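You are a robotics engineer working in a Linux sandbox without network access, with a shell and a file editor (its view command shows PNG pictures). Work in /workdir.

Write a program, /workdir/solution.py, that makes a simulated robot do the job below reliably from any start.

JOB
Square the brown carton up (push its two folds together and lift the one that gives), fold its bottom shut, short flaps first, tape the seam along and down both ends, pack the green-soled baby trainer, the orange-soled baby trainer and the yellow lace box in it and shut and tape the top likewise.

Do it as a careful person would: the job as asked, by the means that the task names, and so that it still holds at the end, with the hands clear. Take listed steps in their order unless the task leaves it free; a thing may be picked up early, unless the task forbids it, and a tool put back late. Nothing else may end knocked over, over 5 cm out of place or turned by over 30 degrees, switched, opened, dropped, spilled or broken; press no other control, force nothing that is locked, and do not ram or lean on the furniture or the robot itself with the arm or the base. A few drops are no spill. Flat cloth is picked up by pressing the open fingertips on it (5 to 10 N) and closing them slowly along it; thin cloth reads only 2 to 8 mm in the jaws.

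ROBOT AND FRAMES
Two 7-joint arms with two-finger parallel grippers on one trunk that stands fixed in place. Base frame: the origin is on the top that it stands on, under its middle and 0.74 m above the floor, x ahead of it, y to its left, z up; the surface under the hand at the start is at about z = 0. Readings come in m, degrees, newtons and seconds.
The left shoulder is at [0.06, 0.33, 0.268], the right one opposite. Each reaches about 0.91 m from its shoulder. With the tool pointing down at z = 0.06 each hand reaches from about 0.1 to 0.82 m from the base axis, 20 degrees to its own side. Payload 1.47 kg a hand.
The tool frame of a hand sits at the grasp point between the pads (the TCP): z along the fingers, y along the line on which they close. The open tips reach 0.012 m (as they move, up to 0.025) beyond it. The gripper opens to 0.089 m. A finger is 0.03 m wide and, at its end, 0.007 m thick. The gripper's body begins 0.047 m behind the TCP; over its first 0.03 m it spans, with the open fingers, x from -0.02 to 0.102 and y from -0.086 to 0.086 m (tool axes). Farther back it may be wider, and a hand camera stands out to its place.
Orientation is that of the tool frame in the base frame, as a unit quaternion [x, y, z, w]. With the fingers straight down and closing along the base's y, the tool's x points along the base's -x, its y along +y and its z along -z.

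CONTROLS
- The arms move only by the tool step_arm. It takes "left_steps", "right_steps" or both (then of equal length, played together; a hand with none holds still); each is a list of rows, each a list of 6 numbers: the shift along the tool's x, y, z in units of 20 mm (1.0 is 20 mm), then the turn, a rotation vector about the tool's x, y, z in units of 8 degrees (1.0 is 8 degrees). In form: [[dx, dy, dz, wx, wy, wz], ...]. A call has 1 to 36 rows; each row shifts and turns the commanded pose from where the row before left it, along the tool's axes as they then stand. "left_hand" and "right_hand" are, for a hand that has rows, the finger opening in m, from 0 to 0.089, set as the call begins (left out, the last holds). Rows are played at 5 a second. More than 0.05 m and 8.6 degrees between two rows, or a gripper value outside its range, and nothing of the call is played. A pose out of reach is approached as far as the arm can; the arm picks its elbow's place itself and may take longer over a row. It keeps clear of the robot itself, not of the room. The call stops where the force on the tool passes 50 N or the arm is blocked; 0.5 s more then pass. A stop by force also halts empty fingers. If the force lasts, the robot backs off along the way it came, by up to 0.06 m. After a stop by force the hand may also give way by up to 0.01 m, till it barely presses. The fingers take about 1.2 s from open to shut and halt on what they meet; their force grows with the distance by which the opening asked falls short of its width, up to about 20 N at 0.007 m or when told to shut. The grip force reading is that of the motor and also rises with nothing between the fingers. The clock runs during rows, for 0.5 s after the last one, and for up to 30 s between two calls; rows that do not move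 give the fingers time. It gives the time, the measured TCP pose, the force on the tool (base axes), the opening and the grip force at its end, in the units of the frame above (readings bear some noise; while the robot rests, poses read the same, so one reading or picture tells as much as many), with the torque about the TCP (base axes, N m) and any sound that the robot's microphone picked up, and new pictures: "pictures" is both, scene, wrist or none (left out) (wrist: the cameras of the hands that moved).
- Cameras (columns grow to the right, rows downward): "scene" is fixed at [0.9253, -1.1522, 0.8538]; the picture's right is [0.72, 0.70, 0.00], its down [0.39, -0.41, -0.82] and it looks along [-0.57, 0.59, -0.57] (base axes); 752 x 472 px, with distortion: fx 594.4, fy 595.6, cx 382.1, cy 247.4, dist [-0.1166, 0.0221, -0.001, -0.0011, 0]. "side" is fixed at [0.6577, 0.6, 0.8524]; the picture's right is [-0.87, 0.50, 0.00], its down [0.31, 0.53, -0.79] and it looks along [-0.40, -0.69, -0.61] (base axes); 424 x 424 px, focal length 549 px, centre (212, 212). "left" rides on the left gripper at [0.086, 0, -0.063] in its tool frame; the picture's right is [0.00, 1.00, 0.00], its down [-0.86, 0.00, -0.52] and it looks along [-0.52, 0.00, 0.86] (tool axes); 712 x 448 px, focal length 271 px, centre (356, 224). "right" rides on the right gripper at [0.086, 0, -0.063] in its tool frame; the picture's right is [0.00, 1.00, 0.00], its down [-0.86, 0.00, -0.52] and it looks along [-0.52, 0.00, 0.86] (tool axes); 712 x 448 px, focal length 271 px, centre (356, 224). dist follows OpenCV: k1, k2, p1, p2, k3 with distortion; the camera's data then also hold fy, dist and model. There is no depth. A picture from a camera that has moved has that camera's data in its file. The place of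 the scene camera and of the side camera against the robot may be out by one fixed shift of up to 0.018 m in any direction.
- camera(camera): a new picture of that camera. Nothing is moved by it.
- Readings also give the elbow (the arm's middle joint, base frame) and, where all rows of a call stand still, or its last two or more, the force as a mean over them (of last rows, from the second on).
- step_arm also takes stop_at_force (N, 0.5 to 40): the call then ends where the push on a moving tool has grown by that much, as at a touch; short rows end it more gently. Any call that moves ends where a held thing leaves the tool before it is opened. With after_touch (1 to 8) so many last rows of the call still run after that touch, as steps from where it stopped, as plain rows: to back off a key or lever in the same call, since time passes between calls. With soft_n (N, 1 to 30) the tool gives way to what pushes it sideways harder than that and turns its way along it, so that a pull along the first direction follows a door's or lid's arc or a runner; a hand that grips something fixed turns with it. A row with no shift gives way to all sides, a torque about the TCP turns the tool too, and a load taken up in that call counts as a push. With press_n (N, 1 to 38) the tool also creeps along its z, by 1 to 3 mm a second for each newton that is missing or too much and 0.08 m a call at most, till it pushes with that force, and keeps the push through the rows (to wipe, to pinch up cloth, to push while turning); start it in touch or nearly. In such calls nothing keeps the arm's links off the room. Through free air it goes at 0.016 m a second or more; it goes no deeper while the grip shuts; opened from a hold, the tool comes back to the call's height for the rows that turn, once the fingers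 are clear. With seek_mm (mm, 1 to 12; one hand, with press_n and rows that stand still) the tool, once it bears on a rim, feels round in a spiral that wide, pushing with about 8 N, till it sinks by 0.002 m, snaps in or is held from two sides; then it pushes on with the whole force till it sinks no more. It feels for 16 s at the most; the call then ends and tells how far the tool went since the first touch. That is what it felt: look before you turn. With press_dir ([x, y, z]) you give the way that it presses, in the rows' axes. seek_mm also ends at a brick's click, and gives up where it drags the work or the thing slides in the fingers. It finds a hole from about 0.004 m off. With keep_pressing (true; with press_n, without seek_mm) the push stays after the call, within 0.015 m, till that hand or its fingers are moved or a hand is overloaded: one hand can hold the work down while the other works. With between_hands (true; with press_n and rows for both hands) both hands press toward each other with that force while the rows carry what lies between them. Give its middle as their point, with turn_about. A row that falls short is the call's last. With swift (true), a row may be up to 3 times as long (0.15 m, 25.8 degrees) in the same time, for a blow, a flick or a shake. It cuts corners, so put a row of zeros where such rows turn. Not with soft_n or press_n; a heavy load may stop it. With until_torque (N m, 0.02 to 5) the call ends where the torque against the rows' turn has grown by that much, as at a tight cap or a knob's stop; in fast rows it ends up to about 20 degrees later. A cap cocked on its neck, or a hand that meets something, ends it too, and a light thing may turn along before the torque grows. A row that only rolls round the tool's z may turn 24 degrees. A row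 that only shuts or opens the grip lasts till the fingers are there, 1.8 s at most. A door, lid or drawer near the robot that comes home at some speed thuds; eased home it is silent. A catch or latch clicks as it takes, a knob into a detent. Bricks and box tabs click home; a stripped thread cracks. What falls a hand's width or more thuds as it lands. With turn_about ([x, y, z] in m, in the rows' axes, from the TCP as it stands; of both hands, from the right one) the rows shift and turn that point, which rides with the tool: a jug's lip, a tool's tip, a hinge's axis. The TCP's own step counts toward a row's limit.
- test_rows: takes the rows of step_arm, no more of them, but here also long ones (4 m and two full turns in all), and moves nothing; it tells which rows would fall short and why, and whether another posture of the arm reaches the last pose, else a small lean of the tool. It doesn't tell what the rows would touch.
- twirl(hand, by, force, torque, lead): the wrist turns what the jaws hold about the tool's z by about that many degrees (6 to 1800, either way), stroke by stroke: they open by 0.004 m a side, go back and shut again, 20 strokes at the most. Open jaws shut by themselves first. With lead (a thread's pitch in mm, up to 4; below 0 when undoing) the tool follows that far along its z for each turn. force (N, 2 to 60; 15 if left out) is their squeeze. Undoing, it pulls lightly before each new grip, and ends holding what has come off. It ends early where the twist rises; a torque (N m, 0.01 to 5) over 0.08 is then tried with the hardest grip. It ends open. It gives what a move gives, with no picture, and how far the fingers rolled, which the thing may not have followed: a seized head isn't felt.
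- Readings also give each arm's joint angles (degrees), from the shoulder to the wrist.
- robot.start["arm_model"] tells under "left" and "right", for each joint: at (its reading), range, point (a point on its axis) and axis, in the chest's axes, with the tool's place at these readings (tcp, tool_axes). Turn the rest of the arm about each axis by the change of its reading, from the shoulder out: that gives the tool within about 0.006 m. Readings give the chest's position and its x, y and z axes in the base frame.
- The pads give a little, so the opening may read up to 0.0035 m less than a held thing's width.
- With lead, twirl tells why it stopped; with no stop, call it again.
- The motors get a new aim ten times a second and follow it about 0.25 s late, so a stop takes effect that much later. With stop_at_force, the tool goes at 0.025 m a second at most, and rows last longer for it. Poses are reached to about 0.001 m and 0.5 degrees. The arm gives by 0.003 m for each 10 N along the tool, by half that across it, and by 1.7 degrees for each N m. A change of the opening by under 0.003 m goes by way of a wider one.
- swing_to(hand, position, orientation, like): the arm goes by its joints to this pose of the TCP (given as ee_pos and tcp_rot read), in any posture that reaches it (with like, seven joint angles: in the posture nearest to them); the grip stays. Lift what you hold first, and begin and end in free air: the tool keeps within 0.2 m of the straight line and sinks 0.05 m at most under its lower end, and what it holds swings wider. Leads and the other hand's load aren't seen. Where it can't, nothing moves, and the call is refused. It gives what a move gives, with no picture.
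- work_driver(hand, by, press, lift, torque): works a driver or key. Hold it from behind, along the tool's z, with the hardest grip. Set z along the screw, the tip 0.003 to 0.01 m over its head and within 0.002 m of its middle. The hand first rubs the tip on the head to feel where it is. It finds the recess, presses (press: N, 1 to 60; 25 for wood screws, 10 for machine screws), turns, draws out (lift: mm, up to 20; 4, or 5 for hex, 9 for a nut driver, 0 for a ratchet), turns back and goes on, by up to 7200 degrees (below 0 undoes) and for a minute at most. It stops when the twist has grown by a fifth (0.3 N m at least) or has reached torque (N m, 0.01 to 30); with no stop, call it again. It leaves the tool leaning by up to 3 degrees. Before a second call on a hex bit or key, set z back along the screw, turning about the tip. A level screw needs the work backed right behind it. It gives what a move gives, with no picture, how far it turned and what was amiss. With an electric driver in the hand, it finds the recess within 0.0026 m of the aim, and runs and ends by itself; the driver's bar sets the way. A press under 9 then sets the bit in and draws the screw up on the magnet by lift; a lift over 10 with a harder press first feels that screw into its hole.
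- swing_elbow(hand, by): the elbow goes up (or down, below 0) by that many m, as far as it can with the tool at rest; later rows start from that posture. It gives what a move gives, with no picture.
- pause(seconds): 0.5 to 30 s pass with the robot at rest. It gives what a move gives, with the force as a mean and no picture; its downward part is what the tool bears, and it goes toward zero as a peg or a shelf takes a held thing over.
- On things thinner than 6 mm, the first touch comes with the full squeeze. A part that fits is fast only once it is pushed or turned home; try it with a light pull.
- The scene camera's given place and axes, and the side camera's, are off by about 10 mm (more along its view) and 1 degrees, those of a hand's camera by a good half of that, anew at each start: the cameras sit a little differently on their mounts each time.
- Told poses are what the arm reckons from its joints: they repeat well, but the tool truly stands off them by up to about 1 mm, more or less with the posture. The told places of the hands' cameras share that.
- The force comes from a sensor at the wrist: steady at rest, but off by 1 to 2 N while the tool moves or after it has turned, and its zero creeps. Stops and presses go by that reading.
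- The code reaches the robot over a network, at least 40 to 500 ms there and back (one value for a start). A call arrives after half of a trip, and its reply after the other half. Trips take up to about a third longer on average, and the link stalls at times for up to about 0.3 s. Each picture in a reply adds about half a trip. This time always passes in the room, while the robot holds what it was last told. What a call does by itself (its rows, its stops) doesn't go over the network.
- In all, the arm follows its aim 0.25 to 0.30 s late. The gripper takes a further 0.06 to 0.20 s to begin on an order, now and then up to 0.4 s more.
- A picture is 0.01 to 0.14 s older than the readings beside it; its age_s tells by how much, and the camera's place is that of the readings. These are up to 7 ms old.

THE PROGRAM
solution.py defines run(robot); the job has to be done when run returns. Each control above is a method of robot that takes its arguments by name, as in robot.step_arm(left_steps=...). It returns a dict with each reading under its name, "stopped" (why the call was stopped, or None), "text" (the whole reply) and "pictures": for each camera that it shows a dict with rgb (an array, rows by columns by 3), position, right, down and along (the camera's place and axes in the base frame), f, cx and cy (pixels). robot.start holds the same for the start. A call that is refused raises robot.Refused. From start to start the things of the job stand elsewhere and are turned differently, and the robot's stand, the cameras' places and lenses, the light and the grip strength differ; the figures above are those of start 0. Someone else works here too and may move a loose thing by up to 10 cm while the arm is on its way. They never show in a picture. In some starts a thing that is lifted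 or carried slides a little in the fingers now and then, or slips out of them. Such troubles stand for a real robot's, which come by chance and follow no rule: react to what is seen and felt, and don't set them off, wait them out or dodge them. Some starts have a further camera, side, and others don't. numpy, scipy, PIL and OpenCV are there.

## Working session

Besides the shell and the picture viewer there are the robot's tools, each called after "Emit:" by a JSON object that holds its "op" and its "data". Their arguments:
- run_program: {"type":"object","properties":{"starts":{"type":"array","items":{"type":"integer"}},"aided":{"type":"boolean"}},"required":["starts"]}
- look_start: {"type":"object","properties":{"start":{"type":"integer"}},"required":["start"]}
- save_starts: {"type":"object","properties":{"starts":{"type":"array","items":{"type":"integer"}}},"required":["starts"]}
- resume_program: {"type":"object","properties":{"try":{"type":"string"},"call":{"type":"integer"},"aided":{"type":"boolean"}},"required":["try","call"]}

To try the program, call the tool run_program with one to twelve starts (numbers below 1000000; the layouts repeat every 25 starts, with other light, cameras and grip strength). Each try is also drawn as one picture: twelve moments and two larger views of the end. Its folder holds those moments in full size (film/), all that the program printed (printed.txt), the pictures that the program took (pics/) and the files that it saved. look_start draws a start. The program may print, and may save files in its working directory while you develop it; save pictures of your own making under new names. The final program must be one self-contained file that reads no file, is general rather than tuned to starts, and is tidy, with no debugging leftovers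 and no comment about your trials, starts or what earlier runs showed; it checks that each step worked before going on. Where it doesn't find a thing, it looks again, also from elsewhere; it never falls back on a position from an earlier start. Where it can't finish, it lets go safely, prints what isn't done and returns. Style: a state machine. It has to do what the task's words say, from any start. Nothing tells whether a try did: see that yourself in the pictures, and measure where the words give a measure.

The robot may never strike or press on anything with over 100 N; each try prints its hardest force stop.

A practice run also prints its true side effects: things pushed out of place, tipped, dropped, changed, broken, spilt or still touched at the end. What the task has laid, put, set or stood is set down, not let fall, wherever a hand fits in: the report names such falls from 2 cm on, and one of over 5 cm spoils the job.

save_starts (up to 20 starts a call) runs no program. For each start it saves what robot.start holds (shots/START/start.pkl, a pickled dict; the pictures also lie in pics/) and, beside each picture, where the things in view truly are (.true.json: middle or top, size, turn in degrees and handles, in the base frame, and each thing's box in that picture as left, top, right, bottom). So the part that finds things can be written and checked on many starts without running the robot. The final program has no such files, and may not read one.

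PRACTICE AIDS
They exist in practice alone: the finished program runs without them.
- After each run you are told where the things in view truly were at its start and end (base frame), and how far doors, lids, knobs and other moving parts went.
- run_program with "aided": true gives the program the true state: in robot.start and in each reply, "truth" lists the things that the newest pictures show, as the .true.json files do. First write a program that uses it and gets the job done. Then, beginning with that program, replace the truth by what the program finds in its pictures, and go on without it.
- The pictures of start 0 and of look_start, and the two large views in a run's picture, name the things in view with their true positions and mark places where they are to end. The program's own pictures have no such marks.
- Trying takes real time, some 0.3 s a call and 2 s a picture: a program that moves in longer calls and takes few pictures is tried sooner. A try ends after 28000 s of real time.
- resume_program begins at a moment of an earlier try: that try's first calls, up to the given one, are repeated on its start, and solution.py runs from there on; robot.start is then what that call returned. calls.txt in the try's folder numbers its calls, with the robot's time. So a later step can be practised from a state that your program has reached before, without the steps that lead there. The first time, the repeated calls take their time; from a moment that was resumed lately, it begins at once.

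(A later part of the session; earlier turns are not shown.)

Emit:
{"op": "run_program", "data": {"starts": [1,3,6,7,9,10,12,13,16,22], "aided": true}}

```text
start 1: the program ran to its end; ended at 176 s after 105 calls; force stops 0; side effects: pk gun is still touched; picture: runs/067_start1/film.png
truly, at the start (base frame, m): brown carton middle [0.126, -0.095, 0.002], turned -90.0 degrees; green-soled baby trainer middle [0.217, 0.288, 0.029], turned 122.0 degrees; brown carton inside top [0.086, -0.095, 0.079], turned -90.0 degrees; orange-soled baby trainer middle [0.227, 0.104, 0.029], turned 63.0 degrees; yellow lace box middle [0.1, 0.083, 0.013], turned -81.0 degrees; leaflet middle [0.485, -0.17, 0.133], turned -90.0 degrees; notebook middle [0.501, 0.295, 0.007], turned -10.0 degrees; brown carton left top flap middle [0.206, -0.06, 0.008], turned to 0.0 degrees (shut 90.0, open 0.0); brown carton front top flap middle [0.21, -0.095, 0.002], turned to 0.0 degrees (shut 90.0, open 0.0); brown carton back top flap middle [0.21, -0.245, 0.011], turned to 0.0 degrees (shut 90.0, open 0.0); brown carton left wall middle [0.126, -0.06, 0.008], turned to 2.0 degrees (shut 90.0, open 0.0); brown carton back wall middle [0.126, -0.245, 0.011], turned to 178.0 degrees (shut 90.0, open 0.0)
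truly, at the end (base frame, m): brown carton middle [0.126, -0.095, 0.002], turned -90.0 degrees; green-soled baby trainer middle [0.311, 0.369, 0.029], turned 90.0 degrees; brown carton inside top [0.086, -0.095, 0.079], turned -90.0 degrees; orange-soled baby trainer middle [0.31, 0.282, 0.029], turned -89.0 degrees; yellow lace box middle [0.318, 0.19, 0.013], turned 0.0 degrees; red tape gun middle [0.24, -0.5, 0.162], turned 95.0 degrees; pen pot middle [0.501, -0.635, 0.049], turned -90.0 degrees; brown carton back top flap middle [0.21, -0.245, 0.011], turned to 0.0 degrees (shut 90.0, open 0.0); brown carton back wall middle [0.126, -0.245, 0.011], turned to 178.0 degrees (shut 90.0, open 0.0)
truly, parts that move: brown carton left top flap turns from 90 (shut) to 0 (open) degrees: 0 at the start, 0 to 0 on the way, 0 at the end; brown carton front top flap turns from 90 (shut) to 0 (open) degrees: 0 at the start, 0 to 0 on the way, 0 at the end; brown carton back top flap turns from 90 (shut) to 0 (open) degrees: 0 at the start, 0 to 0 on the way, 0 at the end; brown carton left wall turns from 90 (shut) to 0 (open) degrees: 2 at the start, 2 to 2 on the way, 2 at the end; brown carton back wall turns from 90 (shut) to 0 (open) degrees: 178 at the start, 178 to 178 on the way, 178 at the end; brown carton left bottom flap turns from 90 (shut) to 0 (open) degrees: 0 at the start, 0 to 0 on the way, 0 at the end; brown carton front bottom flap turns from 90 (shut) to 0 (open) degrees: 0 at the start, 0 to 0 on the way, 0 at the end; brown carton back bottom flap turns from 90 (shut) to 0 (open) degrees: 0 at the start, 0 to 0 on the way, 0 at the end

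start 3: the program ran to its end; ended at 286 s after 169 calls; force stops 0; side effects: none; picture: runs/067_start3/film.png
truly, at the start (base frame, m): green-soled baby trainer middle [0.179, 0.233, 0.029], turned -94.0 degrees; brown carton inside top [0.086, -0.095, 0.079], turned -90.0 degrees; orange-soled baby trainer middle [0.146, 0.099, 0.029], turned -170.0 degrees; yellow lace box middle [0.022, 0.17, 0.013], turned 8.0 degrees; leaflet middle [0.485, -0.17, 0.133], turned -90.0 degrees; notebook middle [0.501, 0.295, 0.007], turned -10.0 degrees; brown carton front top flap middle [0.21, -0.095, 0.002], turned to 0.0 degrees (shut 90.0, open 0.0); brown carton left top flap middle [0.206, -0.06, 0.008], turned to 0.0 degrees (shut 90.0, open 0.0); brown carton back top flap middle [0.21, -0.245, 0.011], turned to 0.0 degrees (shut 90.0, open 0.0); brown carton right top flap middle [0.206, -0.28, 0.004], turned to -0.0 degrees (shut 90.0, open 0.0)
truly, at the end (base frame, m): brown carton middle [0.126, -0.095, 0.002], turned -90.0 degrees; green-soled baby trainer middle [0.312, 0.369, 0.029], turned 104.0 degrees; brown carton inside top [0.086, -0.095, 0.079], turned -90.0 degrees; orange-soled baby trainer middle [0.311, 0.271, 0.029], turned -92.0 degrees; yellow lace box middle [0.32, 0.19, 0.013], turned 0.0 degrees; red tape gun middle [0.28, -0.562, 0.049], turned -88.0 degrees; pen pot middle [0.501, -0.635, 0.049], turned -90.0 degrees; brown carton right top flap middle [0.206, -0.28, 0.004], turned to -0.0 degrees (shut 90.0, open 0.0); brown carton back top flap middle [0.21, -0.245, 0.011], turned to 0.0 degrees (shut 90.0, open 0.0); brown carton right wall middle [0.126, -0.28, 0.004], turned to 2.0 degrees (shut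 90.0, open 0.0); brown carton back wall middle [0.126, -0.245, 0.011], turned to 178.0 degrees (shut 90.0, open 0.0)
truly, parts that move: brown carton front top flap turns from 90 (shut) to 0 (open) degrees: 0 at the start, 0 to 0 on the way, 0 at the end; brown carton left top flap turns from 90 (shut) to 0 (open) degrees: 0 at the start, 0 to 0 on the way, 0 at the end; brown carton back top flap turns from 90 (shut) to 0 (open) degrees: 0 at the start, 0 to 0 on the way, 0 at the end; brown carton right top flap turns from 90 (shut) to 0 (open) degrees: -0 at the start, -0 to -0 on the way, -0 at the end; brown carton right wall turns from 90 (shut) to 0 (open) degrees: 2 at the start, 2 to 2 on the way, 2 at the end; brown carton back wall turns from 90 (shut) to 0 (open) degrees: 178 at the start, 178 to 178 on the way, 178 at the end; brown carton back bottom flap turns from 90 (shut) to 0 (open) degrees: 0 at the start, 0 to 0 on the way, 0 at the end; brown carton left wall turns from 90 (shut) to 0 (open) degrees: 2 at the start, 2 to 2 on the way, 2 at the end
clear_bench: the right arm was stopped on its way

start 6: the program ran to its end; ended at 241 s after 138 calls; force stops 0; side effects: none; picture: runs/067_start6/film.png
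truly, at the start (base frame, m): green-soled baby trainer middle [0.171, 0.301, 0.029], turned 4.0 degrees; brown carton inside top [0.107, -0.088, 0.079], turned -72.0 degrees; orange-soled baby trainer middle [0.182, 0.148, 0.029], turned -120.0 degrees; yellow lace box middle [0.037, 0.223, 0.013], turned -134.0 degrees; leaflet middle [0.419, -0.164, 0.133], turned -81.0 degrees; notebook middle [0.501, 0.295, 0.007], turned -10.0 degrees; brown carton front top flap middle [0.225, -0.051, 0.002], turned to 0.0 degrees (shut 90.0, open 0.0); brown carton left top flap middle [0.21, -0.019, 0.008], turned to 0.0 degrees (shut 90.0, open 0.0); brown carton back top flap middle [0.27, -0.194, 0.011], turned to 0.0 degrees (shut 90.0, open 0.0); brown carton right top flap middle [0.277, -0.229, 0.004], turned to -0.0 degrees (shut 90.0, open 0.0)
truly, at the end (base frame, m): brown carton middle [0.145, -0.075, 0.006], turned -73.0 degrees; green-soled baby trainer middle [0.312, 0.309, 0.029], turned 91.0 degrees; brown carton inside top [0.108, -0.089, 0.082], turned -73.0 degrees; orange-soled baby trainer middle [0.31, 0.231, 0.029], turned -90.0 degrees; yellow lace box middle [0.37, 0.16, 0.013], turned 180.0 degrees; red tape gun middle [0.205, -0.345, 0.035], turned -121.0 degrees; pen pot middle [0.501, -0.635, 0.049], turned -90.0 degrees; brown carton right wall middle [0.2, -0.251, 0.002], turned to 2.0 degrees (shut 90.0, open 0.0); brown carton right bottom flap middle [0.124, -0.275, 0.002], turned to 0.0 degrees (shut 90.0, open 0.0); brown carton right top flap middle [0.276, -0.227, 0.002], turned to 0.2 degrees (shut 90.0, open 0.0)
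truly, parts that move: brown carton front top flap turns from 90 (shut) to 0 (open) degrees: 0 at the start, 0 to 0 on the way, 0 at the end; brown carton left top flap turns from 90 (shut) to 0 (open) degrees: 0 at the start, 0 to 0 on the way, 0 at the end; brown carton back top flap turns from 90 (shut) to 0 (open) degrees: 0 at the start, 0 to 0 on the way, 0 at the end; brown carton right top flap turns from 90 (shut) to 0 (open) degrees: -0 at the start, -0 to 0.2 on the way, 0.2 at the end; brown carton right wall turns from 90 (shut) to 0 (open) degrees: 2 at the start, 2 to 2 on the way, 2 at the end; brown carton back wall turns from 90 (shut) to 0 (open) degrees: 178 at the start, 178 to 178 on the way, 178 at the end; brown carton right bottom flap turns from 90 (shut) to 0 (open) degrees: -0 at the start, -0 to -0 on the way, 0 at the end; brown carton back bottom flap turns from 90 (shut) to 0 (open) degrees: 0 at the start, 0 to 0 on the way, 0 at the end

start 7: the program ran to its end; ended at 211 s after 108 calls; force stops 0; side effects: pk gun is still touched; picture: runs/067_start7/film.png
truly, at the start (base frame, m): brown carton middle [0.226, -0.113, 0.002], turned -100.0 degrees; green-soled baby trainer middle [0.21, 0.31, 0.029], turned -106.0 degrees; brown carton inside top [0.187, -0.106, 0.079], turned -100.0 degrees; orange-soled baby trainer middle [0.248, 0.116, 0.029], turned 115.0 degrees; yellow lace box middle [0.065, 0.165, 0.013], turned 0.0 degrees; leaflet middle [0.49, -0.222, 0.133], turned -91.0 degrees; notebook middle [0.501, 0.295, 0.007], turned -10.0 degrees; brown carton back top flap middle [0.282, -0.275, 0.011], turned to 0.0 degrees (shut 90.0, open 0.0); brown carton back wall middle [0.199,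 -0.26, 0.011], turned to 178.0 degrees (shut 90.0, open 0.0); brown carton front top flap middle [0.309, -0.128, 0.002], turned to 0.0 degrees (shut 90.0, open 0.0); brown carton left top flap middle [0.311, -0.093, 0.008], turned to 0.0 degrees (shut 90.0, open 0.0); pen pot middle [0.501, -0.635, 0.049], turned -90.0 degrees; red tape gun middle [0.164, -0.539, 0.029], turned 29.0 degrees; brown carton left wall middle [0.232, -0.078, 0.008], turned to 2.0 degrees (shut 90.0, open 0.0); brown carton back bottom flap middle [0.117, -0.245, 0.011], turned to 0.0 degrees (shut 90.0, open 0.0); brown carton left bottom flap middle [0.154, -0.064, 0.008], turned to 0.0 degrees (shut 90.0, open 0.0)
truly, at the end (base frame, m): brown carton middle [0.226, -0.113, 0.002], turned -100.0 degrees; green-soled baby trainer middle [0.343, 0.369, 0.029], turned 105.0 degrees; brown carton inside top [0.187, -0.106, 0.079], turned -100.0 degrees; orange-soled baby trainer middle [0.312, 0.261, 0.029], turned -91.0 degrees; yellow lace box middle [0.33, 0.17, 0.013], turned -165.0 degrees; red tape gun middle [0.31, -0.533, 0.148], turned 86.0 degrees; pen pot middle [0.501, -0.635, 0.049], turned -90.0 degrees; brown carton back top flap middle [0.282, -0.275, 0.011], turned to 0.0 degrees (shut 90.0, open 0.0); brown carton back wall middle [0.199, -0.26, 0.011], turned to 178.0 degrees (shut 90.0, open 0.0)
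truly, parts that move: brown carton back top flap turns from 90 (shut) to 0 (open) degrees: 0 at the start, 0 to 0 on the way, 0 at the end; brown carton back wall turns from 90 (shut) to 0 (open) degrees: 178 at the start, 178 to 178 on the way, 178 at the end; brown carton front top flap turns from 90 (shut) to 0 (open) degrees: 0 at the start, 0 to 0 on the way, 0 at the end; brown carton left top flap turns from 90 (shut) to 0 (open) degrees: 0 at the start, 0 to 0 on the way, 0 at the end; brown carton left wall turns from 90 (shut) to 0 (open) degrees: 2 at the start, 2 to 2 on the way, 2 at the end; brown carton back bottom flap turns from 90 (shut) to 0 (open) degrees: 0 at the start, 0 to 0 on the way, 0 at the end; brown carton left bottom flap turns from 90 (shut) to 0 (open) degrees: 0 at the start, 0 to 0 on the way, 0 at the end; brown carton front bottom flap turns from 90 (shut) to 0 (open) degrees: 0 at the start, 0 to 0 on the way, 0 at the end

start 9: the program ran to its end; ended at 199 s after 109 calls; force stops 0; side effects: none; picture: runs/067_start9/film.png
truly, at the start (base frame, m): brown carton middle [0.239, -0.058, 0.002], turned -88.0 degrees; green-soled baby trainer middle [0.224, 0.294, 0.029], turned -66.0 degrees; brown carton inside top [0.199, -0.059, 0.079], turned -88.0 degrees; orange-soled baby trainer middle [0.247, 0.154, 0.029], turned 67.0 degrees; yellow lace box middle [0.06, 0.138, 0.013], turned -124.0 degrees; leaflet middle [0.474, -0.144, 0.133], turned -93.0 degrees; notebook middle [0.501, 0.295, 0.007], turned -10.0 degrees; brown carton back top flap middle [0.327, -0.206, 0.011], turned to 0.0 degrees (shut 90.0, open 0.0); brown carton front top flap middle [0.322, -0.056, 0.002], turned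 to 0.0 degrees (shut 90.0, open 0.0); brown carton left top flap middle [0.318, -0.021, 0.008], turned to 0.0 degrees (shut 90.0, open 0.0); brown carton right top flap middle [0.324, -0.241, 0.004], turned to -0.0 degrees (shut 90.0, open 0.0); brown carton back wall middle [0.243, -0.208, 0.011], turned to 178.0 degrees (shut 90.0, open 0.0); brown carton left wall middle [0.238, -0.023, 0.008], turned to 2.0 degrees (shut 90.0, open 0.0); brown carton right wall middle [0.244, -0.243, 0.004], turned to 2.0 degrees (shut 90.0, open 0.0); brown carton back bottom flap middle [0.159, -0.21, 0.011], turned to 0.0 degrees (shut 90.0, open 0.0); brown carton front bottom flap middle [0.155, -0.061, 0.002], turned to 0.0 degrees (shut 90.0, open 0.0)
truly, at the end (base frame, m): green-soled baby trainer middle [0.314, 0.37, 0.029], turned 106.0 degrees; brown carton inside top [0.199, -0.059, 0.079], turned -88.0 degrees; orange-soled baby trainer middle [0.31, 0.27, 0.029], turned -89.0 degrees; yellow lace box middle [0.32, 0.19, 0.013], turned 180.0 degrees; red tape gun middle [0.416, -0.467, 0.05], turned -122.0 degrees; pen pot middle [0.501, -0.635, 0.049], turned -90.0 degrees; brown carton right top flap middle [0.324, -0.241, 0.004], turned to -0.0 degrees (shut 90.0, open 0.0)
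truly, parts that move: brown carton back top flap turns from 90 (shut) to 0 (open) degrees: 0 at the start, 0 to 0 on the way, 0 at the end; brown carton front top flap turns from 90 (shut) to 0 (open) degrees: 0 at the start, 0 to 0 on the way, 0 at the end; brown carton left top flap turns from 90 (shut) to 0 (open) degrees: 0 at the start, 0 to 0 on the way, 0 at the end; brown carton right top flap turns from 90 (shut) to 0 (open) degrees: -0 at the start, -0 to -0 on the way, -0 at the end; brown carton back wall turns from 90 (shut) to 0 (open) degrees: 178 at the start, 178 to 178 on the way, 178 at the end; brown carton left wall turns from 90 (shut) to 0 (open) degrees: 2 at the start, 2 to 2 on the way, 2 at the end; brown carton right wall turns from 90 (shut) to 0 (open) degrees: 2 at the start, 2 to 2 on the way, 2 at the end; brown carton back bottom flap turns from 90 (shut) to 0 (open) degrees: 0 at the start, 0 to 0 on the way, 0 at the end

start 10: the program ran to its end; ended at 202 s after 124 calls; force stops 0; side effects: none; picture: runs/067_start10/film.png
truly, at the start (base frame, m): brown carton middle [0.126, -0.095, 0.002], turned -90.0 degrees; green-soled baby trainer middle [0.217, 0.262, 0.029], turned 62.0 degrees; brown carton inside top [0.086, -0.095, 0.079], turned -90.0 degrees; orange-soled baby trainer middle [0.234, 0.115, 0.029], turned 87.0 degrees; yellow lace box middle [0.059, 0.221, 0.013], turned -113.0 degrees; leaflet middle [0.485, -0.17, 0.133], turned -90.0 degrees; brown carton front top flap middle [0.21, -0.095, 0.002], turned to 0.0 degrees (shut 90.0, open 0.0); brown carton left top flap middle [0.206, -0.06, 0.008], turned to 0.0 degrees (shut 90.0, open 0.0); brown carton back top flap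 middle [0.21, -0.245, 0.011], turned to 0.0 degrees (shut 90.0, open 0.0); notebook middle [0.501, 0.295, 0.007], turned -10.0 degrees; brown carton left wall middle [0.126, -0.06, 0.008], turned to 2.0 degrees (shut 90.0, open 0.0); brown carton back wall middle [0.126, -0.245, 0.011], turned to 178.0 degrees (shut 90.0, open 0.0)
truly, at the end (base frame, m): brown carton middle [0.126, -0.095, 0.002], turned -90.0 degrees; green-soled baby trainer middle [0.311, 0.369, 0.029], turned 90.0 degrees; brown carton inside top [0.086, -0.095, 0.079], turned -90.0 degrees; orange-soled baby trainer middle [0.291, 0.291, 0.029], turned -90.0 degrees; yellow lace box middle [0.32, 0.21, 0.013], turned 0.0 degrees; red tape gun middle [0.281, -0.563, 0.049], turned -79.0 degrees; pen pot middle [0.501, -0.635, 0.049], turned -90.0 degrees; brown carton right top flap middle [0.206, -0.28, 0.004], turned to -0.0 degrees (shut 90.0, open 0.0); brown carton back top flap middle [0.21, -0.245, 0.011], turned to 0.0 degrees (shut 90.0, open 0.0); brown carton right wall middle [0.126, -0.28, 0.004], turned to 2.0 degrees (shut 90.0, open 0.0); brown carton back wall middle [0.126, -0.245, 0.011], turned to 178.0 degrees (shut 90.0, open 0.0); leaflet middle [0.485, -0.17, 0.133], turned -90.0 degrees
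truly, parts that move: brown carton front top flap turns from 90 (shut) to 0 (open) degrees: 0 at the start, 0 to 0 on the way, 0 at the end; brown carton left top flap turns from 90 (shut) to 0 (open) degrees: 0 at the start, 0 to 0 on the way, 0 at the end; brown carton back top flap turns from 90 (shut) to 0 (open) degrees: 0 at the start, 0 to 0 on the way, 0 at the end; brown carton left wall turns from 90 (shut) to 0 (open) degrees: 2 at the start, 2 to 2 on the way, 2 at the end; brown carton back wall turns from 90 (shut) to 0 (open) degrees: 178 at the start, 178 to 178 on the way, 178 at the end; brown carton left bottom flap turns from 90 (shut) to 0 (open) degrees: 0 at the start, 0 to 0 on the way, 0 at the end; brown carton front bottom flap turns from 90 (shut) to 0 (open) degrees: 0 at the start, 0 to 0 on the way, 0 at the end; brown carton back bottom flap turns from 90 (shut) to 0 (open) degrees: 0 at the start, 0 to 0 on the way, 0 at the end

start 12: the program ran to its end; ended at 192 s after 122 calls; force stops 0; side effects: none; picture: runs/067_start12/film.png
truly, at the start (base frame, m): brown carton middle [0.167, -0.11, 0.002], turned -85.0 degrees; green-soled baby trainer middle [0.155, 0.219, 0.029], turned -4.0 degrees; brown carton inside top [0.128, -0.114, 0.079], turned -85.0 degrees; orange-soled baby trainer middle [0.248, 0.164, 0.029], turned -164.0 degrees; yellow lace box middle [0.022, 0.162, 0.013], turned -124.0 degrees; leaflet middle [0.434, -0.106, 0.133], turned -95.0 degrees; brown carton front top flap middle [0.251, -0.102, 0.002], turned to 0.0 degrees (shut 90.0, open 0.0); brown carton left top flap middle [0.243, -0.068, 0.008], turned to 0.0 degrees (shut 90.0, open 0.0); brown carton back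 top flap middle [0.265, -0.251, 0.011], turned to 0.0 degrees (shut 90.0, open 0.0); notebook middle [0.501, 0.295, 0.007], turned -10.0 degrees; brown carton right top flap middle [0.264, -0.287, 0.004], turned to -0.0 degrees (shut 90.0, open 0.0); brown carton left wall middle [0.164, -0.075, 0.008], turned to 2.0 degrees (shut 90.0, open 0.0); brown carton back wall middle [0.181, -0.259, 0.011], turned to 178.0 degrees (shut 90.0, open 0.0); brown carton right wall middle [0.184, -0.294, 0.004], turned to 2.0 degrees (shut 90.0, open 0.0); brown carton left bottom flap middle [0.084, -0.082, 0.008], turned to 0.0 degrees (shut 90.0, open 0.0); brown carton front bottom flap middle [0.084, -0.118, 0.002], turned to 0.0 degrees (shut 90.0, open 0.0)
truly, at the end (base frame, m): brown carton middle [0.167, -0.11, 0.002], turned -85.0 degrees; green-soled baby trainer middle [0.311, 0.369, 0.029], turned 90.0 degrees; brown carton inside top [0.128, -0.114, 0.079], turned -85.0 degrees; orange-soled baby trainer middle [0.312, 0.292, 0.029], turned -90.0 degrees; yellow lace box middle [0.321, 0.21, 0.013], turned 0.0 degrees; red tape gun middle [0.335, -0.425, 0.05], turned -114.0 degrees; pen pot middle [0.501, -0.635, 0.049], turned -90.0 degrees; brown carton right top flap middle [0.264, -0.287, 0.004], turned to -0.0 degrees (shut 90.0, open 0.0); brown carton right wall middle [0.184, -0.294, 0.004], turned to 2.0 degrees (shut 90.0, open 0.0); brown carton back top flap middle [0.265, -0.251, 0.011], turned to 0.0 degrees (shut 90.0, open 0.0); brown carton back wall middle [0.181, -0.259, 0.011], turned to 178.0 degrees (shut 90.0, open 0.0); brown carton right bottom flap middle [0.105, -0.302, 0.004], turned to -0.0 degrees (shut 90.0, open 0.0)
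truly, parts that move: brown carton front top flap turns from 90 (shut) to 0 (open) degrees: 0 at the start, 0 to 0 on the way, 0 at the end; brown carton left top flap turns from 90 (shut) to 0 (open) degrees: 0 at the start, 0 to 0 on the way, 0 at the end; brown carton back top flap turns from 90 (shut) to 0 (open) degrees: 0 at the start, 0 to 0 on the way, 0 at the end; brown carton right top flap turns from 90 (shut) to 0 (open) degrees: -0 at the start, -0 to -0 on the way, -0 at the end; brown carton left wall turns from 90 (shut) to 0 (open) degrees: 2 at the start, 2 to 2 on the way, 2 at the end; brown carton back wall turns from 90 (shut) to 0 (open) degrees: 178 at the start, 178 to 178 on the way, 178 at the end; brown carton right wall turns from 90 (shut) to 0 (open) degrees: 2 at the start, 2 to 2 on the way, 2 at the end; brown carton left bottom flap turns from 90 (shut) to 0 (open) degrees: 0 at the start, 0 to 0 on the way, 0 at the end

start 13: the program ran to its end; ended at 236 s after 140 calls; force stops 0; side effects: none; picture: runs/067_start13/film.png
truly, at the start (base frame, m): brown carton middle [0.181, -0.176, 0.002], turned -77.0 degrees; green-soled baby trainer middle [0.29, 0.07, 0.029], turned -172.0 degrees; brown carton inside top [0.142, -0.185, 0.079], turned -77.0 degrees; orange-soled baby trainer middle [0.251, 0.193, 0.029], turned 89.0 degrees; yellow lace box middle [0.117, 0.047, 0.013], turned -179.0 degrees; leaflet middle [0.482, -0.192, 0.133], turned -90.0 degrees; brown carton back top flap middle [0.296, -0.303, 0.011], turned to 0.0 degrees (shut 90.0, open 0.0); brown carton back wall middle [0.215, -0.322, 0.011], turned to 178.0 degrees (shut 90.0, open 0.0); notebook middle [0.501, 0.195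, 0.007], turned -10.0 degrees; brown carton front top flap middle [0.262, -0.157, 0.002], turned to 0.0 degrees (shut 90.0, open 0.0); brown carton left top flap middle [0.251, -0.123, 0.008], turned to 0.0 degrees (shut 90.0, open 0.0); brown carton back bottom flap middle [0.133, -0.341, 0.011], turned to 0.0 degrees (shut 90.0, open 0.0); brown carton left wall middle [0.173, -0.141, 0.008], turned to 2.0 degrees (shut 90.0, open 0.0); red tape gun middle [0.263, -0.641, 0.029], turned 3.0 degrees; brown carton front bottom flap middle [0.099, -0.195, 0.002], turned to 0.0 degrees (shut 90.0, open 0.0); brown carton left bottom flap middle [0.095, -0.159, 0.008], turned to 0.0 degrees (shut 90.0, open 0.0)
truly, at the end (base frame, m): brown carton middle [0.181, -0.176, 0.002], turned -77.0 degrees; green-soled baby trainer middle [0.31, 0.259, 0.029], turned 90.0 degrees; brown carton inside top [0.142, -0.184, 0.079], turned -77.0 degrees; orange-soled baby trainer middle [0.31, 0.341, 0.029], turned -90.0 degrees; yellow lace box middle [0.331, 0.171, 0.013], turned 15.0 degrees; red tape gun middle [0.395, -0.456, 0.029], turned -63.0 degrees; pen pot middle [0.501, -0.735, 0.049], turned -90.0 degrees; brown carton right bottom flap middle [0.144, -0.374, 0.004], turned to 0.1 degrees (shut 90.0, open 0.0); brown carton back wall middle [0.214, -0.322, 0.011], turned to 178.0 degrees (shut 90.0, open 0.0); brown carton back top flap middle [0.296, -0.303, 0.011], turned to 0.5 degrees (shut 90.0, open 0.0); brown carton back bottom flap middle [0.132, -0.34, 0.011], turned to 0.0 degrees (shut 90.0, open 0.0)
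truly, parts that move: brown carton back top flap turns from 90 (shut) to 0 (open) degrees: 0 at the start, 0 to 0.5 on the way, 0.5 at the end; brown carton back wall turns from 90 (shut) to 0 (open) degrees: 178 at the start, 178 to 178 on the way, 178 at the end; brown carton front top flap turns from 90 (shut) to 0 (open) degrees: 0 at the start, 0 to 0 on the way, 0 at the end; brown carton left top flap turns from 90 (shut) to 0 (open) degrees: 0 at the start, 0 to 0 on the way, 0 at the end; brown carton back bottom flap turns from 90 (shut) to 0 (open) degrees: 0 at the start, 0 to 0 on the way, 0 at the end; brown carton left wall turns from 90 (shut) to 0 (open) degrees: 2 at the start, 2 to 2 on the way, 2 at the end; brown carton front bottom flap turns from 90 (shut) to 0 (open) degrees: 0 at the start, 0 to 0 on the way, 0 at the end; brown carton left bottom flap turns from 90 (shut) to 0 (open) degrees: 0 at the start, 0 to 0 on the way, 0 at the end
clear_bench: the green-soled trainer is not where it was

start 16: the program ran to its end; ended at 249 s after 121 calls; force stops 0; side effects: none; picture: runs/067_start16/film.png
truly, at the start (base frame, m): brown carton middle [0.126, -0.095, 0.002], turned -90.0 degrees; green-soled baby trainer middle [0.206, 0.308, 0.029], turned 2.0 degrees; brown carton inside top [0.086, -0.095, 0.079], turned -90.0 degrees; orange-soled baby trainer middle [0.206, 0.11, 0.029], turned -86.0 degrees; yellow lace box middle [-0.001, 0.17, 0.013], turned 175.0 degrees; notebook middle [0.501, 0.295, 0.007], turned -10.0 degrees; leaflet middle [0.485, -0.17, 0.133], turned -90.0 degrees; brown carton left top flap middle [0.206, -0.06, 0.008], turned to 0.0 degrees (shut 90.0, open 0.0); brown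 carton front top flap middle [0.21, -0.095, 0.002], turned to 0.0 degrees (shut 90.0, open 0.0); brown carton back top flap middle [0.21, -0.245, 0.011], turned to 0.0 degrees (shut 90.0, open 0.0); brown carton left wall middle [0.126, -0.06, 0.008], turned to 2.0 degrees (shut 90.0, open 0.0); brown carton back wall middle [0.126, -0.245, 0.011], turned to 178.0 degrees (shut 90.0, open 0.0)
truly, at the end (base frame, m): brown carton middle [0.126, -0.095, 0.002], turned -90.0 degrees; green-soled baby trainer middle [0.343, 0.369, 0.029], turned 90.0 degrees; brown carton inside top [0.086, -0.095, 0.079], turned -90.0 degrees; orange-soled baby trainer middle [0.308, 0.291, 0.029], turned -91.0 degrees; yellow lace box middle [0.321, 0.21, 0.013], turned 180.0 degrees; red tape gun middle [0.411, -0.575, 0.027], turned -97.0 degrees; pen pot middle [0.501, -0.635, 0.049], turned -90.0 degrees; brown carton right top flap middle [0.206, -0.28, 0.004], turned to -0.0 degrees (shut 90.0, open 0.0); brown carton back top flap middle [0.21, -0.245, 0.011], turned to 0.0 degrees (shut 90.0, open 0.0)
truly, parts that move: brown carton left top flap turns from 90 (shut) to 0 (open) degrees: 0 at the start, 0 to 0 on the way, 0 at the end; brown carton front top flap turns from 90 (shut) to 0 (open) degrees: 0 at the start, 0 to 0 on the way, 0 at the end; brown carton back top flap turns from 90 (shut) to 0 (open) degrees: 0 at the start, 0 to 0 on the way, 0 at the end; brown carton left wall turns from 90 (shut) to 0 (open) degrees: 2 at the start, 2 to 2 on the way, 2 at the end; brown carton back wall turns from 90 (shut) to 0 (open) degrees: 178 at the start, 178 to 178 on the way, 178 at the end; brown carton left bottom flap turns from 90 (shut) to 0 (open) degrees: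 0 at the start, 0 to 0 on the way, 0 at the end; brown carton front bottom flap turns from 90 (shut) to 0 (open) degrees: 0 at the start, 0 to 0 on the way, 0 at the end; brown carton back bottom flap turns from 90 (shut) to 0 (open) degrees: 0 at the start, 0 to 0 on the way, 0 at the end

start 22: the program ran to its end; ended at 200 s after 108 calls; force stops 0; side effects: none; picture: runs/067_start22/film.png
truly, at the start (base frame, m): brown carton middle [0.15, -0.134, 0.002], turned -94.0 degrees; green-soled baby trainer middle [0.168, 0.215, 0.029], turned -85.0 degrees; brown carton inside top [0.11, -0.131, 0.079], turned -94.0 degrees; orange-soled baby trainer middle [0.161, 0.111, 0.029], turned -85.0 degrees; yellow lace box middle [-0.003, 0.214, 0.013], turned -99.0 degrees; leaflet middle [0.499, -0.09, 0.133], turned -87.0 degrees; notebook middle [0.501, 0.295, 0.007], turned -10.0 degrees; brown carton left top flap middle [0.232, -0.104, 0.008], turned to 0.0 degrees (shut 90.0, open 0.0); brown carton front top flap middle [0.233, -0.14, 0.002], turned to 0.0 degrees (shut 90.0, open 0.0); brown carton back top flap middle [0.223, -0.289, 0.011], turned to 0.0 degrees (shut 90.0, open 0.0); brown carton left wall middle [0.152, -0.099, 0.008], turned to 2.0 degrees (shut 90.0, open 0.0); brown carton back wall middle [0.139, -0.283, 0.011], turned to 178.0 degrees (shut 90.0, open 0.0); brown carton left bottom flap middle [0.072, -0.093, 0.008], turned to 0.0 degrees (shut 90.0, open 0.0); brown carton front bottom flap middle [0.066, -0.128, 0.002], turned to 0.0 degrees (shut 90.0, open 0.0)
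truly, at the end (base frame, m): brown carton middle [0.149, -0.134, 0.002], turned -94.0 degrees; green-soled baby trainer middle [0.311, 0.369, 0.029], turned 105.0 degrees; brown carton inside top [0.109, -0.131, 0.079], turned -94.0 degrees; orange-soled baby trainer middle [0.309, 0.281, 0.029], turned -73.0 degrees; yellow lace box middle [0.341, 0.2, 0.013], turned -180.0 degrees; pen pot middle [0.501, -0.635, 0.049], turned -90.0 degrees; red tape gun middle [0.364, -0.277, 0.027], turned -77.0 degrees; brown carton right top flap middle [0.216, -0.324, 0.004], turned to -0.3 degrees (shut 90.0, open 0.0); brown carton back top flap middle [0.223, -0.289, 0.011], turned to 0.7 degrees (shut 90.0, open 0.0); brown carton right wall middle [0.137, -0.318, 0.004], turned to 2.0 degrees (shut 90.0, open 0.0)
truly, parts that move: brown carton left top flap turns from 90 (shut) to 0 (open) degrees: 0 at the start, 0 to 0 on the way, 0 at the end; brown carton front top flap turns from 90 (shut) to 0 (open) degrees: 0 at the start, 0 to 0 on the way, 0 at the end; brown carton back top flap turns from 90 (shut) to 0 (open) degrees: 0 at the start, 0 to 0.7 on the way, 0.7 at the end; brown carton left wall turns from 90 (shut) to 0 (open) degrees: 2 at the start, 2 to 2 on the way, 2 at the end; brown carton back wall turns from 90 (shut) to 0 (open) degrees: 178 at the start, 178 to 178 on the way, 178 at the end; brown carton left bottom flap turns from 90 (shut) to 0 (open) degrees: 0 at the start, 0 to 0 on the way, 0 at the end; brown carton front bottom flap turns from 90 (shut) to 0 (open) degrees: 0 at the start, 0 to 0 on the way, 0 at the end; brown carton back bottom flap turns from 90 (shut) to 0 (open) degrees: 0 at the start, 0 to 0 on the way, 0 at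 the end
```

```bash
cd /workdir && R=067 ./lg | cut -c1-260 | head -50; cat dev/drops.py; cat dev/hook.py
```

```text
# runs/067_start1
    SEE orange  310,276 -7 n1 q0.70 e 0,-6,-8  
EXC AttributeError("Can't get local object 'main.<locals>.<lambda>'") []
# runs/067_start10
EXC AttributeError("Can't get local object 'main.<locals>.<lambda>'") []
# runs/067_start12
    SEE tape g  188,-569 15 n1 q0.99 e -3,-4,-0  
    HELD q0.59 pivot 0.0 roller -3,0,3 e 7,-0,-3 w22.0
EXC AttributeError("Can't get local object 'main.<locals>.<lambda>'") []
# runs/067_start13
    SEE still green- False q0.53 d1 a1 e 1,2,1
EXC ['clear_bench', 'set_aside', 'pick', 'grasp'] the green-soled trainer is not where it was
== back_off t=93 call 57
EXC AttributeError("Can't get local object 'main.<locals>.<lambda>'") []
# runs/067_start16
EXC AttributeError("Can't get local object 'main.<locals>.<lambda>'") []
# runs/067_start22
    SEE orange  311,279 14 n1 q0.80 e 1,-3,-3  
  108 st r 300,-522,370 F 5,2,1 w89 |  heard: thud
EXC AttributeError("Can't get local object 'main.<locals>.<lambda>'") []
# runs/067_start3
  65 REFUSED swing_to it found no way there; nothing moved
  68 REFUSED swing_to it found no way there; nothing moved
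  70 REFUSED swing_to it found no way there; nothing moved
  63 sw r 295,263,146 F 0,-0,-0 w0 |  heard: thud stopped (right hand): the held thing left the tool; the commanded pose is now the measured one
EXC ['clear_bench', 'set_aside', 'lay_down', 'ready_alone', 'ready', '<genexpr>', 'travel', '<genexpr>', 'swing'] the right arm was stopped on its way
== back_off t=105 call 63
EXC AttributeError("Can't get local object 'main.<locals>.<lambda>'") []
# runs/067_start6
EXC AttributeError("Can't get local object 'main.<locals>.<lambda>'") []
# runs/067_start7
  78 REFUSED swing_to it found no way there; nothing moved
    HELD q0.71 pivot -1.7 roller 8,0,-1 e -6,0,4 w22.0
EXC AttributeError("Can't get local object 'main.<locals>.<lambda>'") []
# runs/067_start9
  77 REFUSED swing_to it found no way there; nothing moved
  80 REFUSED swing_to it found no way there; nothing moved
    SEE orange  310,268 -4 n1 q0.75 e 0,-2,-5  
EXC AttributeError("Can't get local object 'main.<locals>.<lambda>'") []
MAX_STEPS=200; VERBOSE=1
def recover(job, resume, stop):
    global STOP_AT
    job.visits.clear(); job.failures.clear(); job.failures['x'] = 0; job.state, job.resume_at, STOP_AT = 'back_off', resume, stop; job.run()
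def main(job):
    global STOP_AT, TRIES
    TRIES = 2
    rig, eyes = job.rig, job.eyes; rng = np.random.default_rng(int(rig.robot.start['pictures']['left']['rgb'].sum()))
    STOP_AT = 'ease_leaflet_back'; job.run(); job.centred_carton = lambda: None
    for name in (GUN, ORANGE, GUN, [GREEN, LACES][rng.integers(2)]):
        log('#### drop', name)
        try:
            if name == GUN:
                job.take_gun(); lean = rng.uniform(-15, 50); h = rng.uniform(.02, .12)
                T = shift(rng.uniform(.24, .3), -.55 + .15 * sin(lean), h) @ turn(Y, rng.uniform(-3, 12)) @ turn(X, lean) @ turn(Y, 90) @ shift(-np.array(GUN_ROLLER)) @ GUN_HOLD
                rig.ready({RIGHT: [raised(T, .05), T]}); rig.follow({RIGHT: [T]}); job.let_go(OPEN)
                recover(job, 'put_gun_back', None)
            else:
                _, hand, hold = job.easiest_hold(name, eyes.places[name], grasps_of(name), [LEFT]); job.pick(name, hand, hold)
                T = shift(rng.uniform(.28, .34), rng.uniform(.1, .16), .13) @ turn(Z, yaw_of(eyes.places[name]) + rng.uniform(-40, 40)) @ turn(X, rng.choice([-48, 48])) @ hold
                rig.ready({hand: [T]}); job.let_go(OPEN)
                recover(job, 'clear_bench', 'lay_gun_ready')
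        except Trouble as e: log('EXC test', e)
        if eyes.tumbles: break


# ======== dev only
import builtins, pickle, base64, time, traceback, json
np.set_printoptions(precision=3, suppress=True, linewidth=220)
def log(*a):
    with open('log.txt', 'a') as f: builtins.print(*a, file=f)
def fmt(v, k=1, n=0): return ','.join(f'{x * k:.{n}f}' for x in v)
class Spy:
    def __init__(s, robot):
        s.r = robot; s.start = robot.start; s.Refused = robot.Refused; s.truth = {}; s.fresh = {}; s.t = robot.start['time']; s.n = 0; s.note(robot.start)
        global SPY; SPY = s
    def note(s, rep):
        s.t = rep.get('time', s.t)
        if rep.get('truth'):
            s.fresh = {t['name']: t for t in rep['truth']}; s.truth.update(s.fresh)
    def brief(s):
        o = [f"{''.join(w[0] for w in n.split()[2:])}={t['now']:.0f}" for n, t in s.fresh.items() if 'now' in t and abs(t['now']) > 2.5 and n not in ('brown carton right wall', 'brown carton back wall')]
        c = s.fresh.get('brown carton')
        return ' '.join(sorted(o)) + (f" C {fmt(c['centre'], 1000)} y{c['yaw']:.0f} t{c['tilt']}" if c else '')
    def __getattr__(s, name):
        def call(**a):
            try: rep = getattr(s.r, name)(**a)
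            except s.Refused as e:
                log(f'  {s.t:.0f} REFUSED {name} {e}')
                if name == 'swing_to':
                    h = a['hand']; Q = np.linspace(JOB.rig.joints(h), a['like'], 5); c = (*JOB.rig.clearance(h, Q), JOB.rig.spacing(h, Q))
                    log('     ', h, fmt(Q[0]), '->', fmt(Q[-1]), 'own', fmt(c[0], 1000), 'room', fmt(c[1], 1000), 'mut', fmt(c[2], 1000), 'z', fmt(JOB.rig.arms[h].frames(Q)[1][:, 7, 2], 1000))
                raise
            s.note(rep); s.n += 1
            if name == 'test_rows' and 'short' in rep['text']: log(f'  {s.n} TEST', rep['text'][:300])
            if name in ('step_arm', 'swing_to'):
                hs = [a['hand']] if name == 'swing_to' else [h for h in HANDS if h + '_steps' in a]
                odd = [l[:260] for l in rep['text'].split('\n') if 'heard' in l or 'reach' in l] + (['touch' if 'as was asked' in rep['stopped'] else rep['stopped'][:130]] if rep['stopped'] else [])
                if name == 'swing_to':
                    off = np.abs(np.array(rep[hs[0] + '_joint angles']) - a['like']).max()
                    if off > 12: odd.append(f'off {fmt(a["like"])} got {fmt(rep[hs[0] + "_joint angles"])} from {fmt(JOB.rig.joints(hs[0]))}')
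                if odd or (VERBOSE and name == 'step_arm'):
                    log(f'  {s.n}', name[:2], *[f"{h[0]} {fmt(rep[h + '_ee_pos'], 1000)} F {fmt(rep[h + '_ft_force'])} w{rep[h + '_width'] * 1000:.0f} |" for h in hs], s.brief() if VERBOSE > 1 else '', *odd)
            return rep
        return call
_plan = Rig.plan
def tell(rig, ways, touching, c, tr, tag=''):
    log(f'    plan {tag} {c:.1f}', *([] if tr is None else [f"mut {ball_gap(*rig.balls(LEFT, tr[LEFT]), *rig.balls(RIGHT, tr[RIGHT])).min() * 1000:.0f}"] + [f"| {h[0]} {fmt(tr[h][0])} o/r {fmt([d.min() for d in rig.clearance(h, tr[h], touching)], 1000)} lim {rig.arms[h].spare_travel(tr[h]).min():.0f}" for h in ways]))
def plan(self, ways, touching=(), *a, **k):
    c, tr = _plan(self, ways, touching, *a, **k); st = traceback.extract_stack()
    if c > PLAN_LIMIT * len(ways) and st[-2].name == 'ready': tell(self, ways, touching, c, tr, st[-3 - (st[-3].name == 'ready_alone')].name)
    return c, tr
Rig.plan = plan; PLAN_LIMIT = 3
VERBOSE = 1
MEMORY = None; STOP_AT = None; MAX_STEPS = 60
_step = Job.step
def step(self):
    global MAX_STEPS
    MAX_STEPS -= 1
    mem = dict(job={k: v for k, v in vars(self).items() if k not in ('rig', 'eyes')}, eyes={k: v for k, v in vars(self.eyes).items() if k not in ('rig', 'views')},
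               rig={k: getattr(self.rig, k) for k in ('aim', 'load')}, obstacles={n: [(b.frame, b.half) for b in g] for n, g in self.rig.obstacles.items() if n not in ('mast', 'fence', 'table')}, truth=SPY.truth, n=SPY.n, reply={k: v for k, v in self.rig.reply.items() if k != 'pictures'})
    pickle.dump(mem, open(f'mem_{SPY.n:04d}_{self.state}.pkl', 'wb'))
    log(f'== {self.state} t={SPY.t:.0f} call {SPY.n}')
    if self.state == STOP_AT or MAX_STEPS < 0: return 'done'
    try: return _step(self)
    except Trouble as e: log('EXC', [f.name for f in traceback.extract_tb(e.__traceback__)[2:]], e); raise
Job.step = step
def run(robot):
    global JOB
    JOB = job = Job(Spy(robot))
    if MEMORY:
        import zlib
        m = pickle.loads(zlib.decompress(base64.b64decode(MEMORY))); vars(job).update(m['job']); vars(job.eyes).update(m['eyes']); vars(job.rig).update(m['rig']); SPY.truth = {**m['truth'], **SPY.truth}; SPY.n = m.get('n', 0)
        job.rig.obstacles.update({n: [Block(f, *np.c_[-h, h]) for f, h in g] for n, g in m['obstacles'].items()})
    try: main(job)
    except Exception as e: log('EXC', repr(e), [(f.name, f.line[:60]) for f in traceback.extract_tb(e.__traceback__)[5:]])
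def main(job):
    job.state = START_AT or job.state; job.run()
START_AT = None
```

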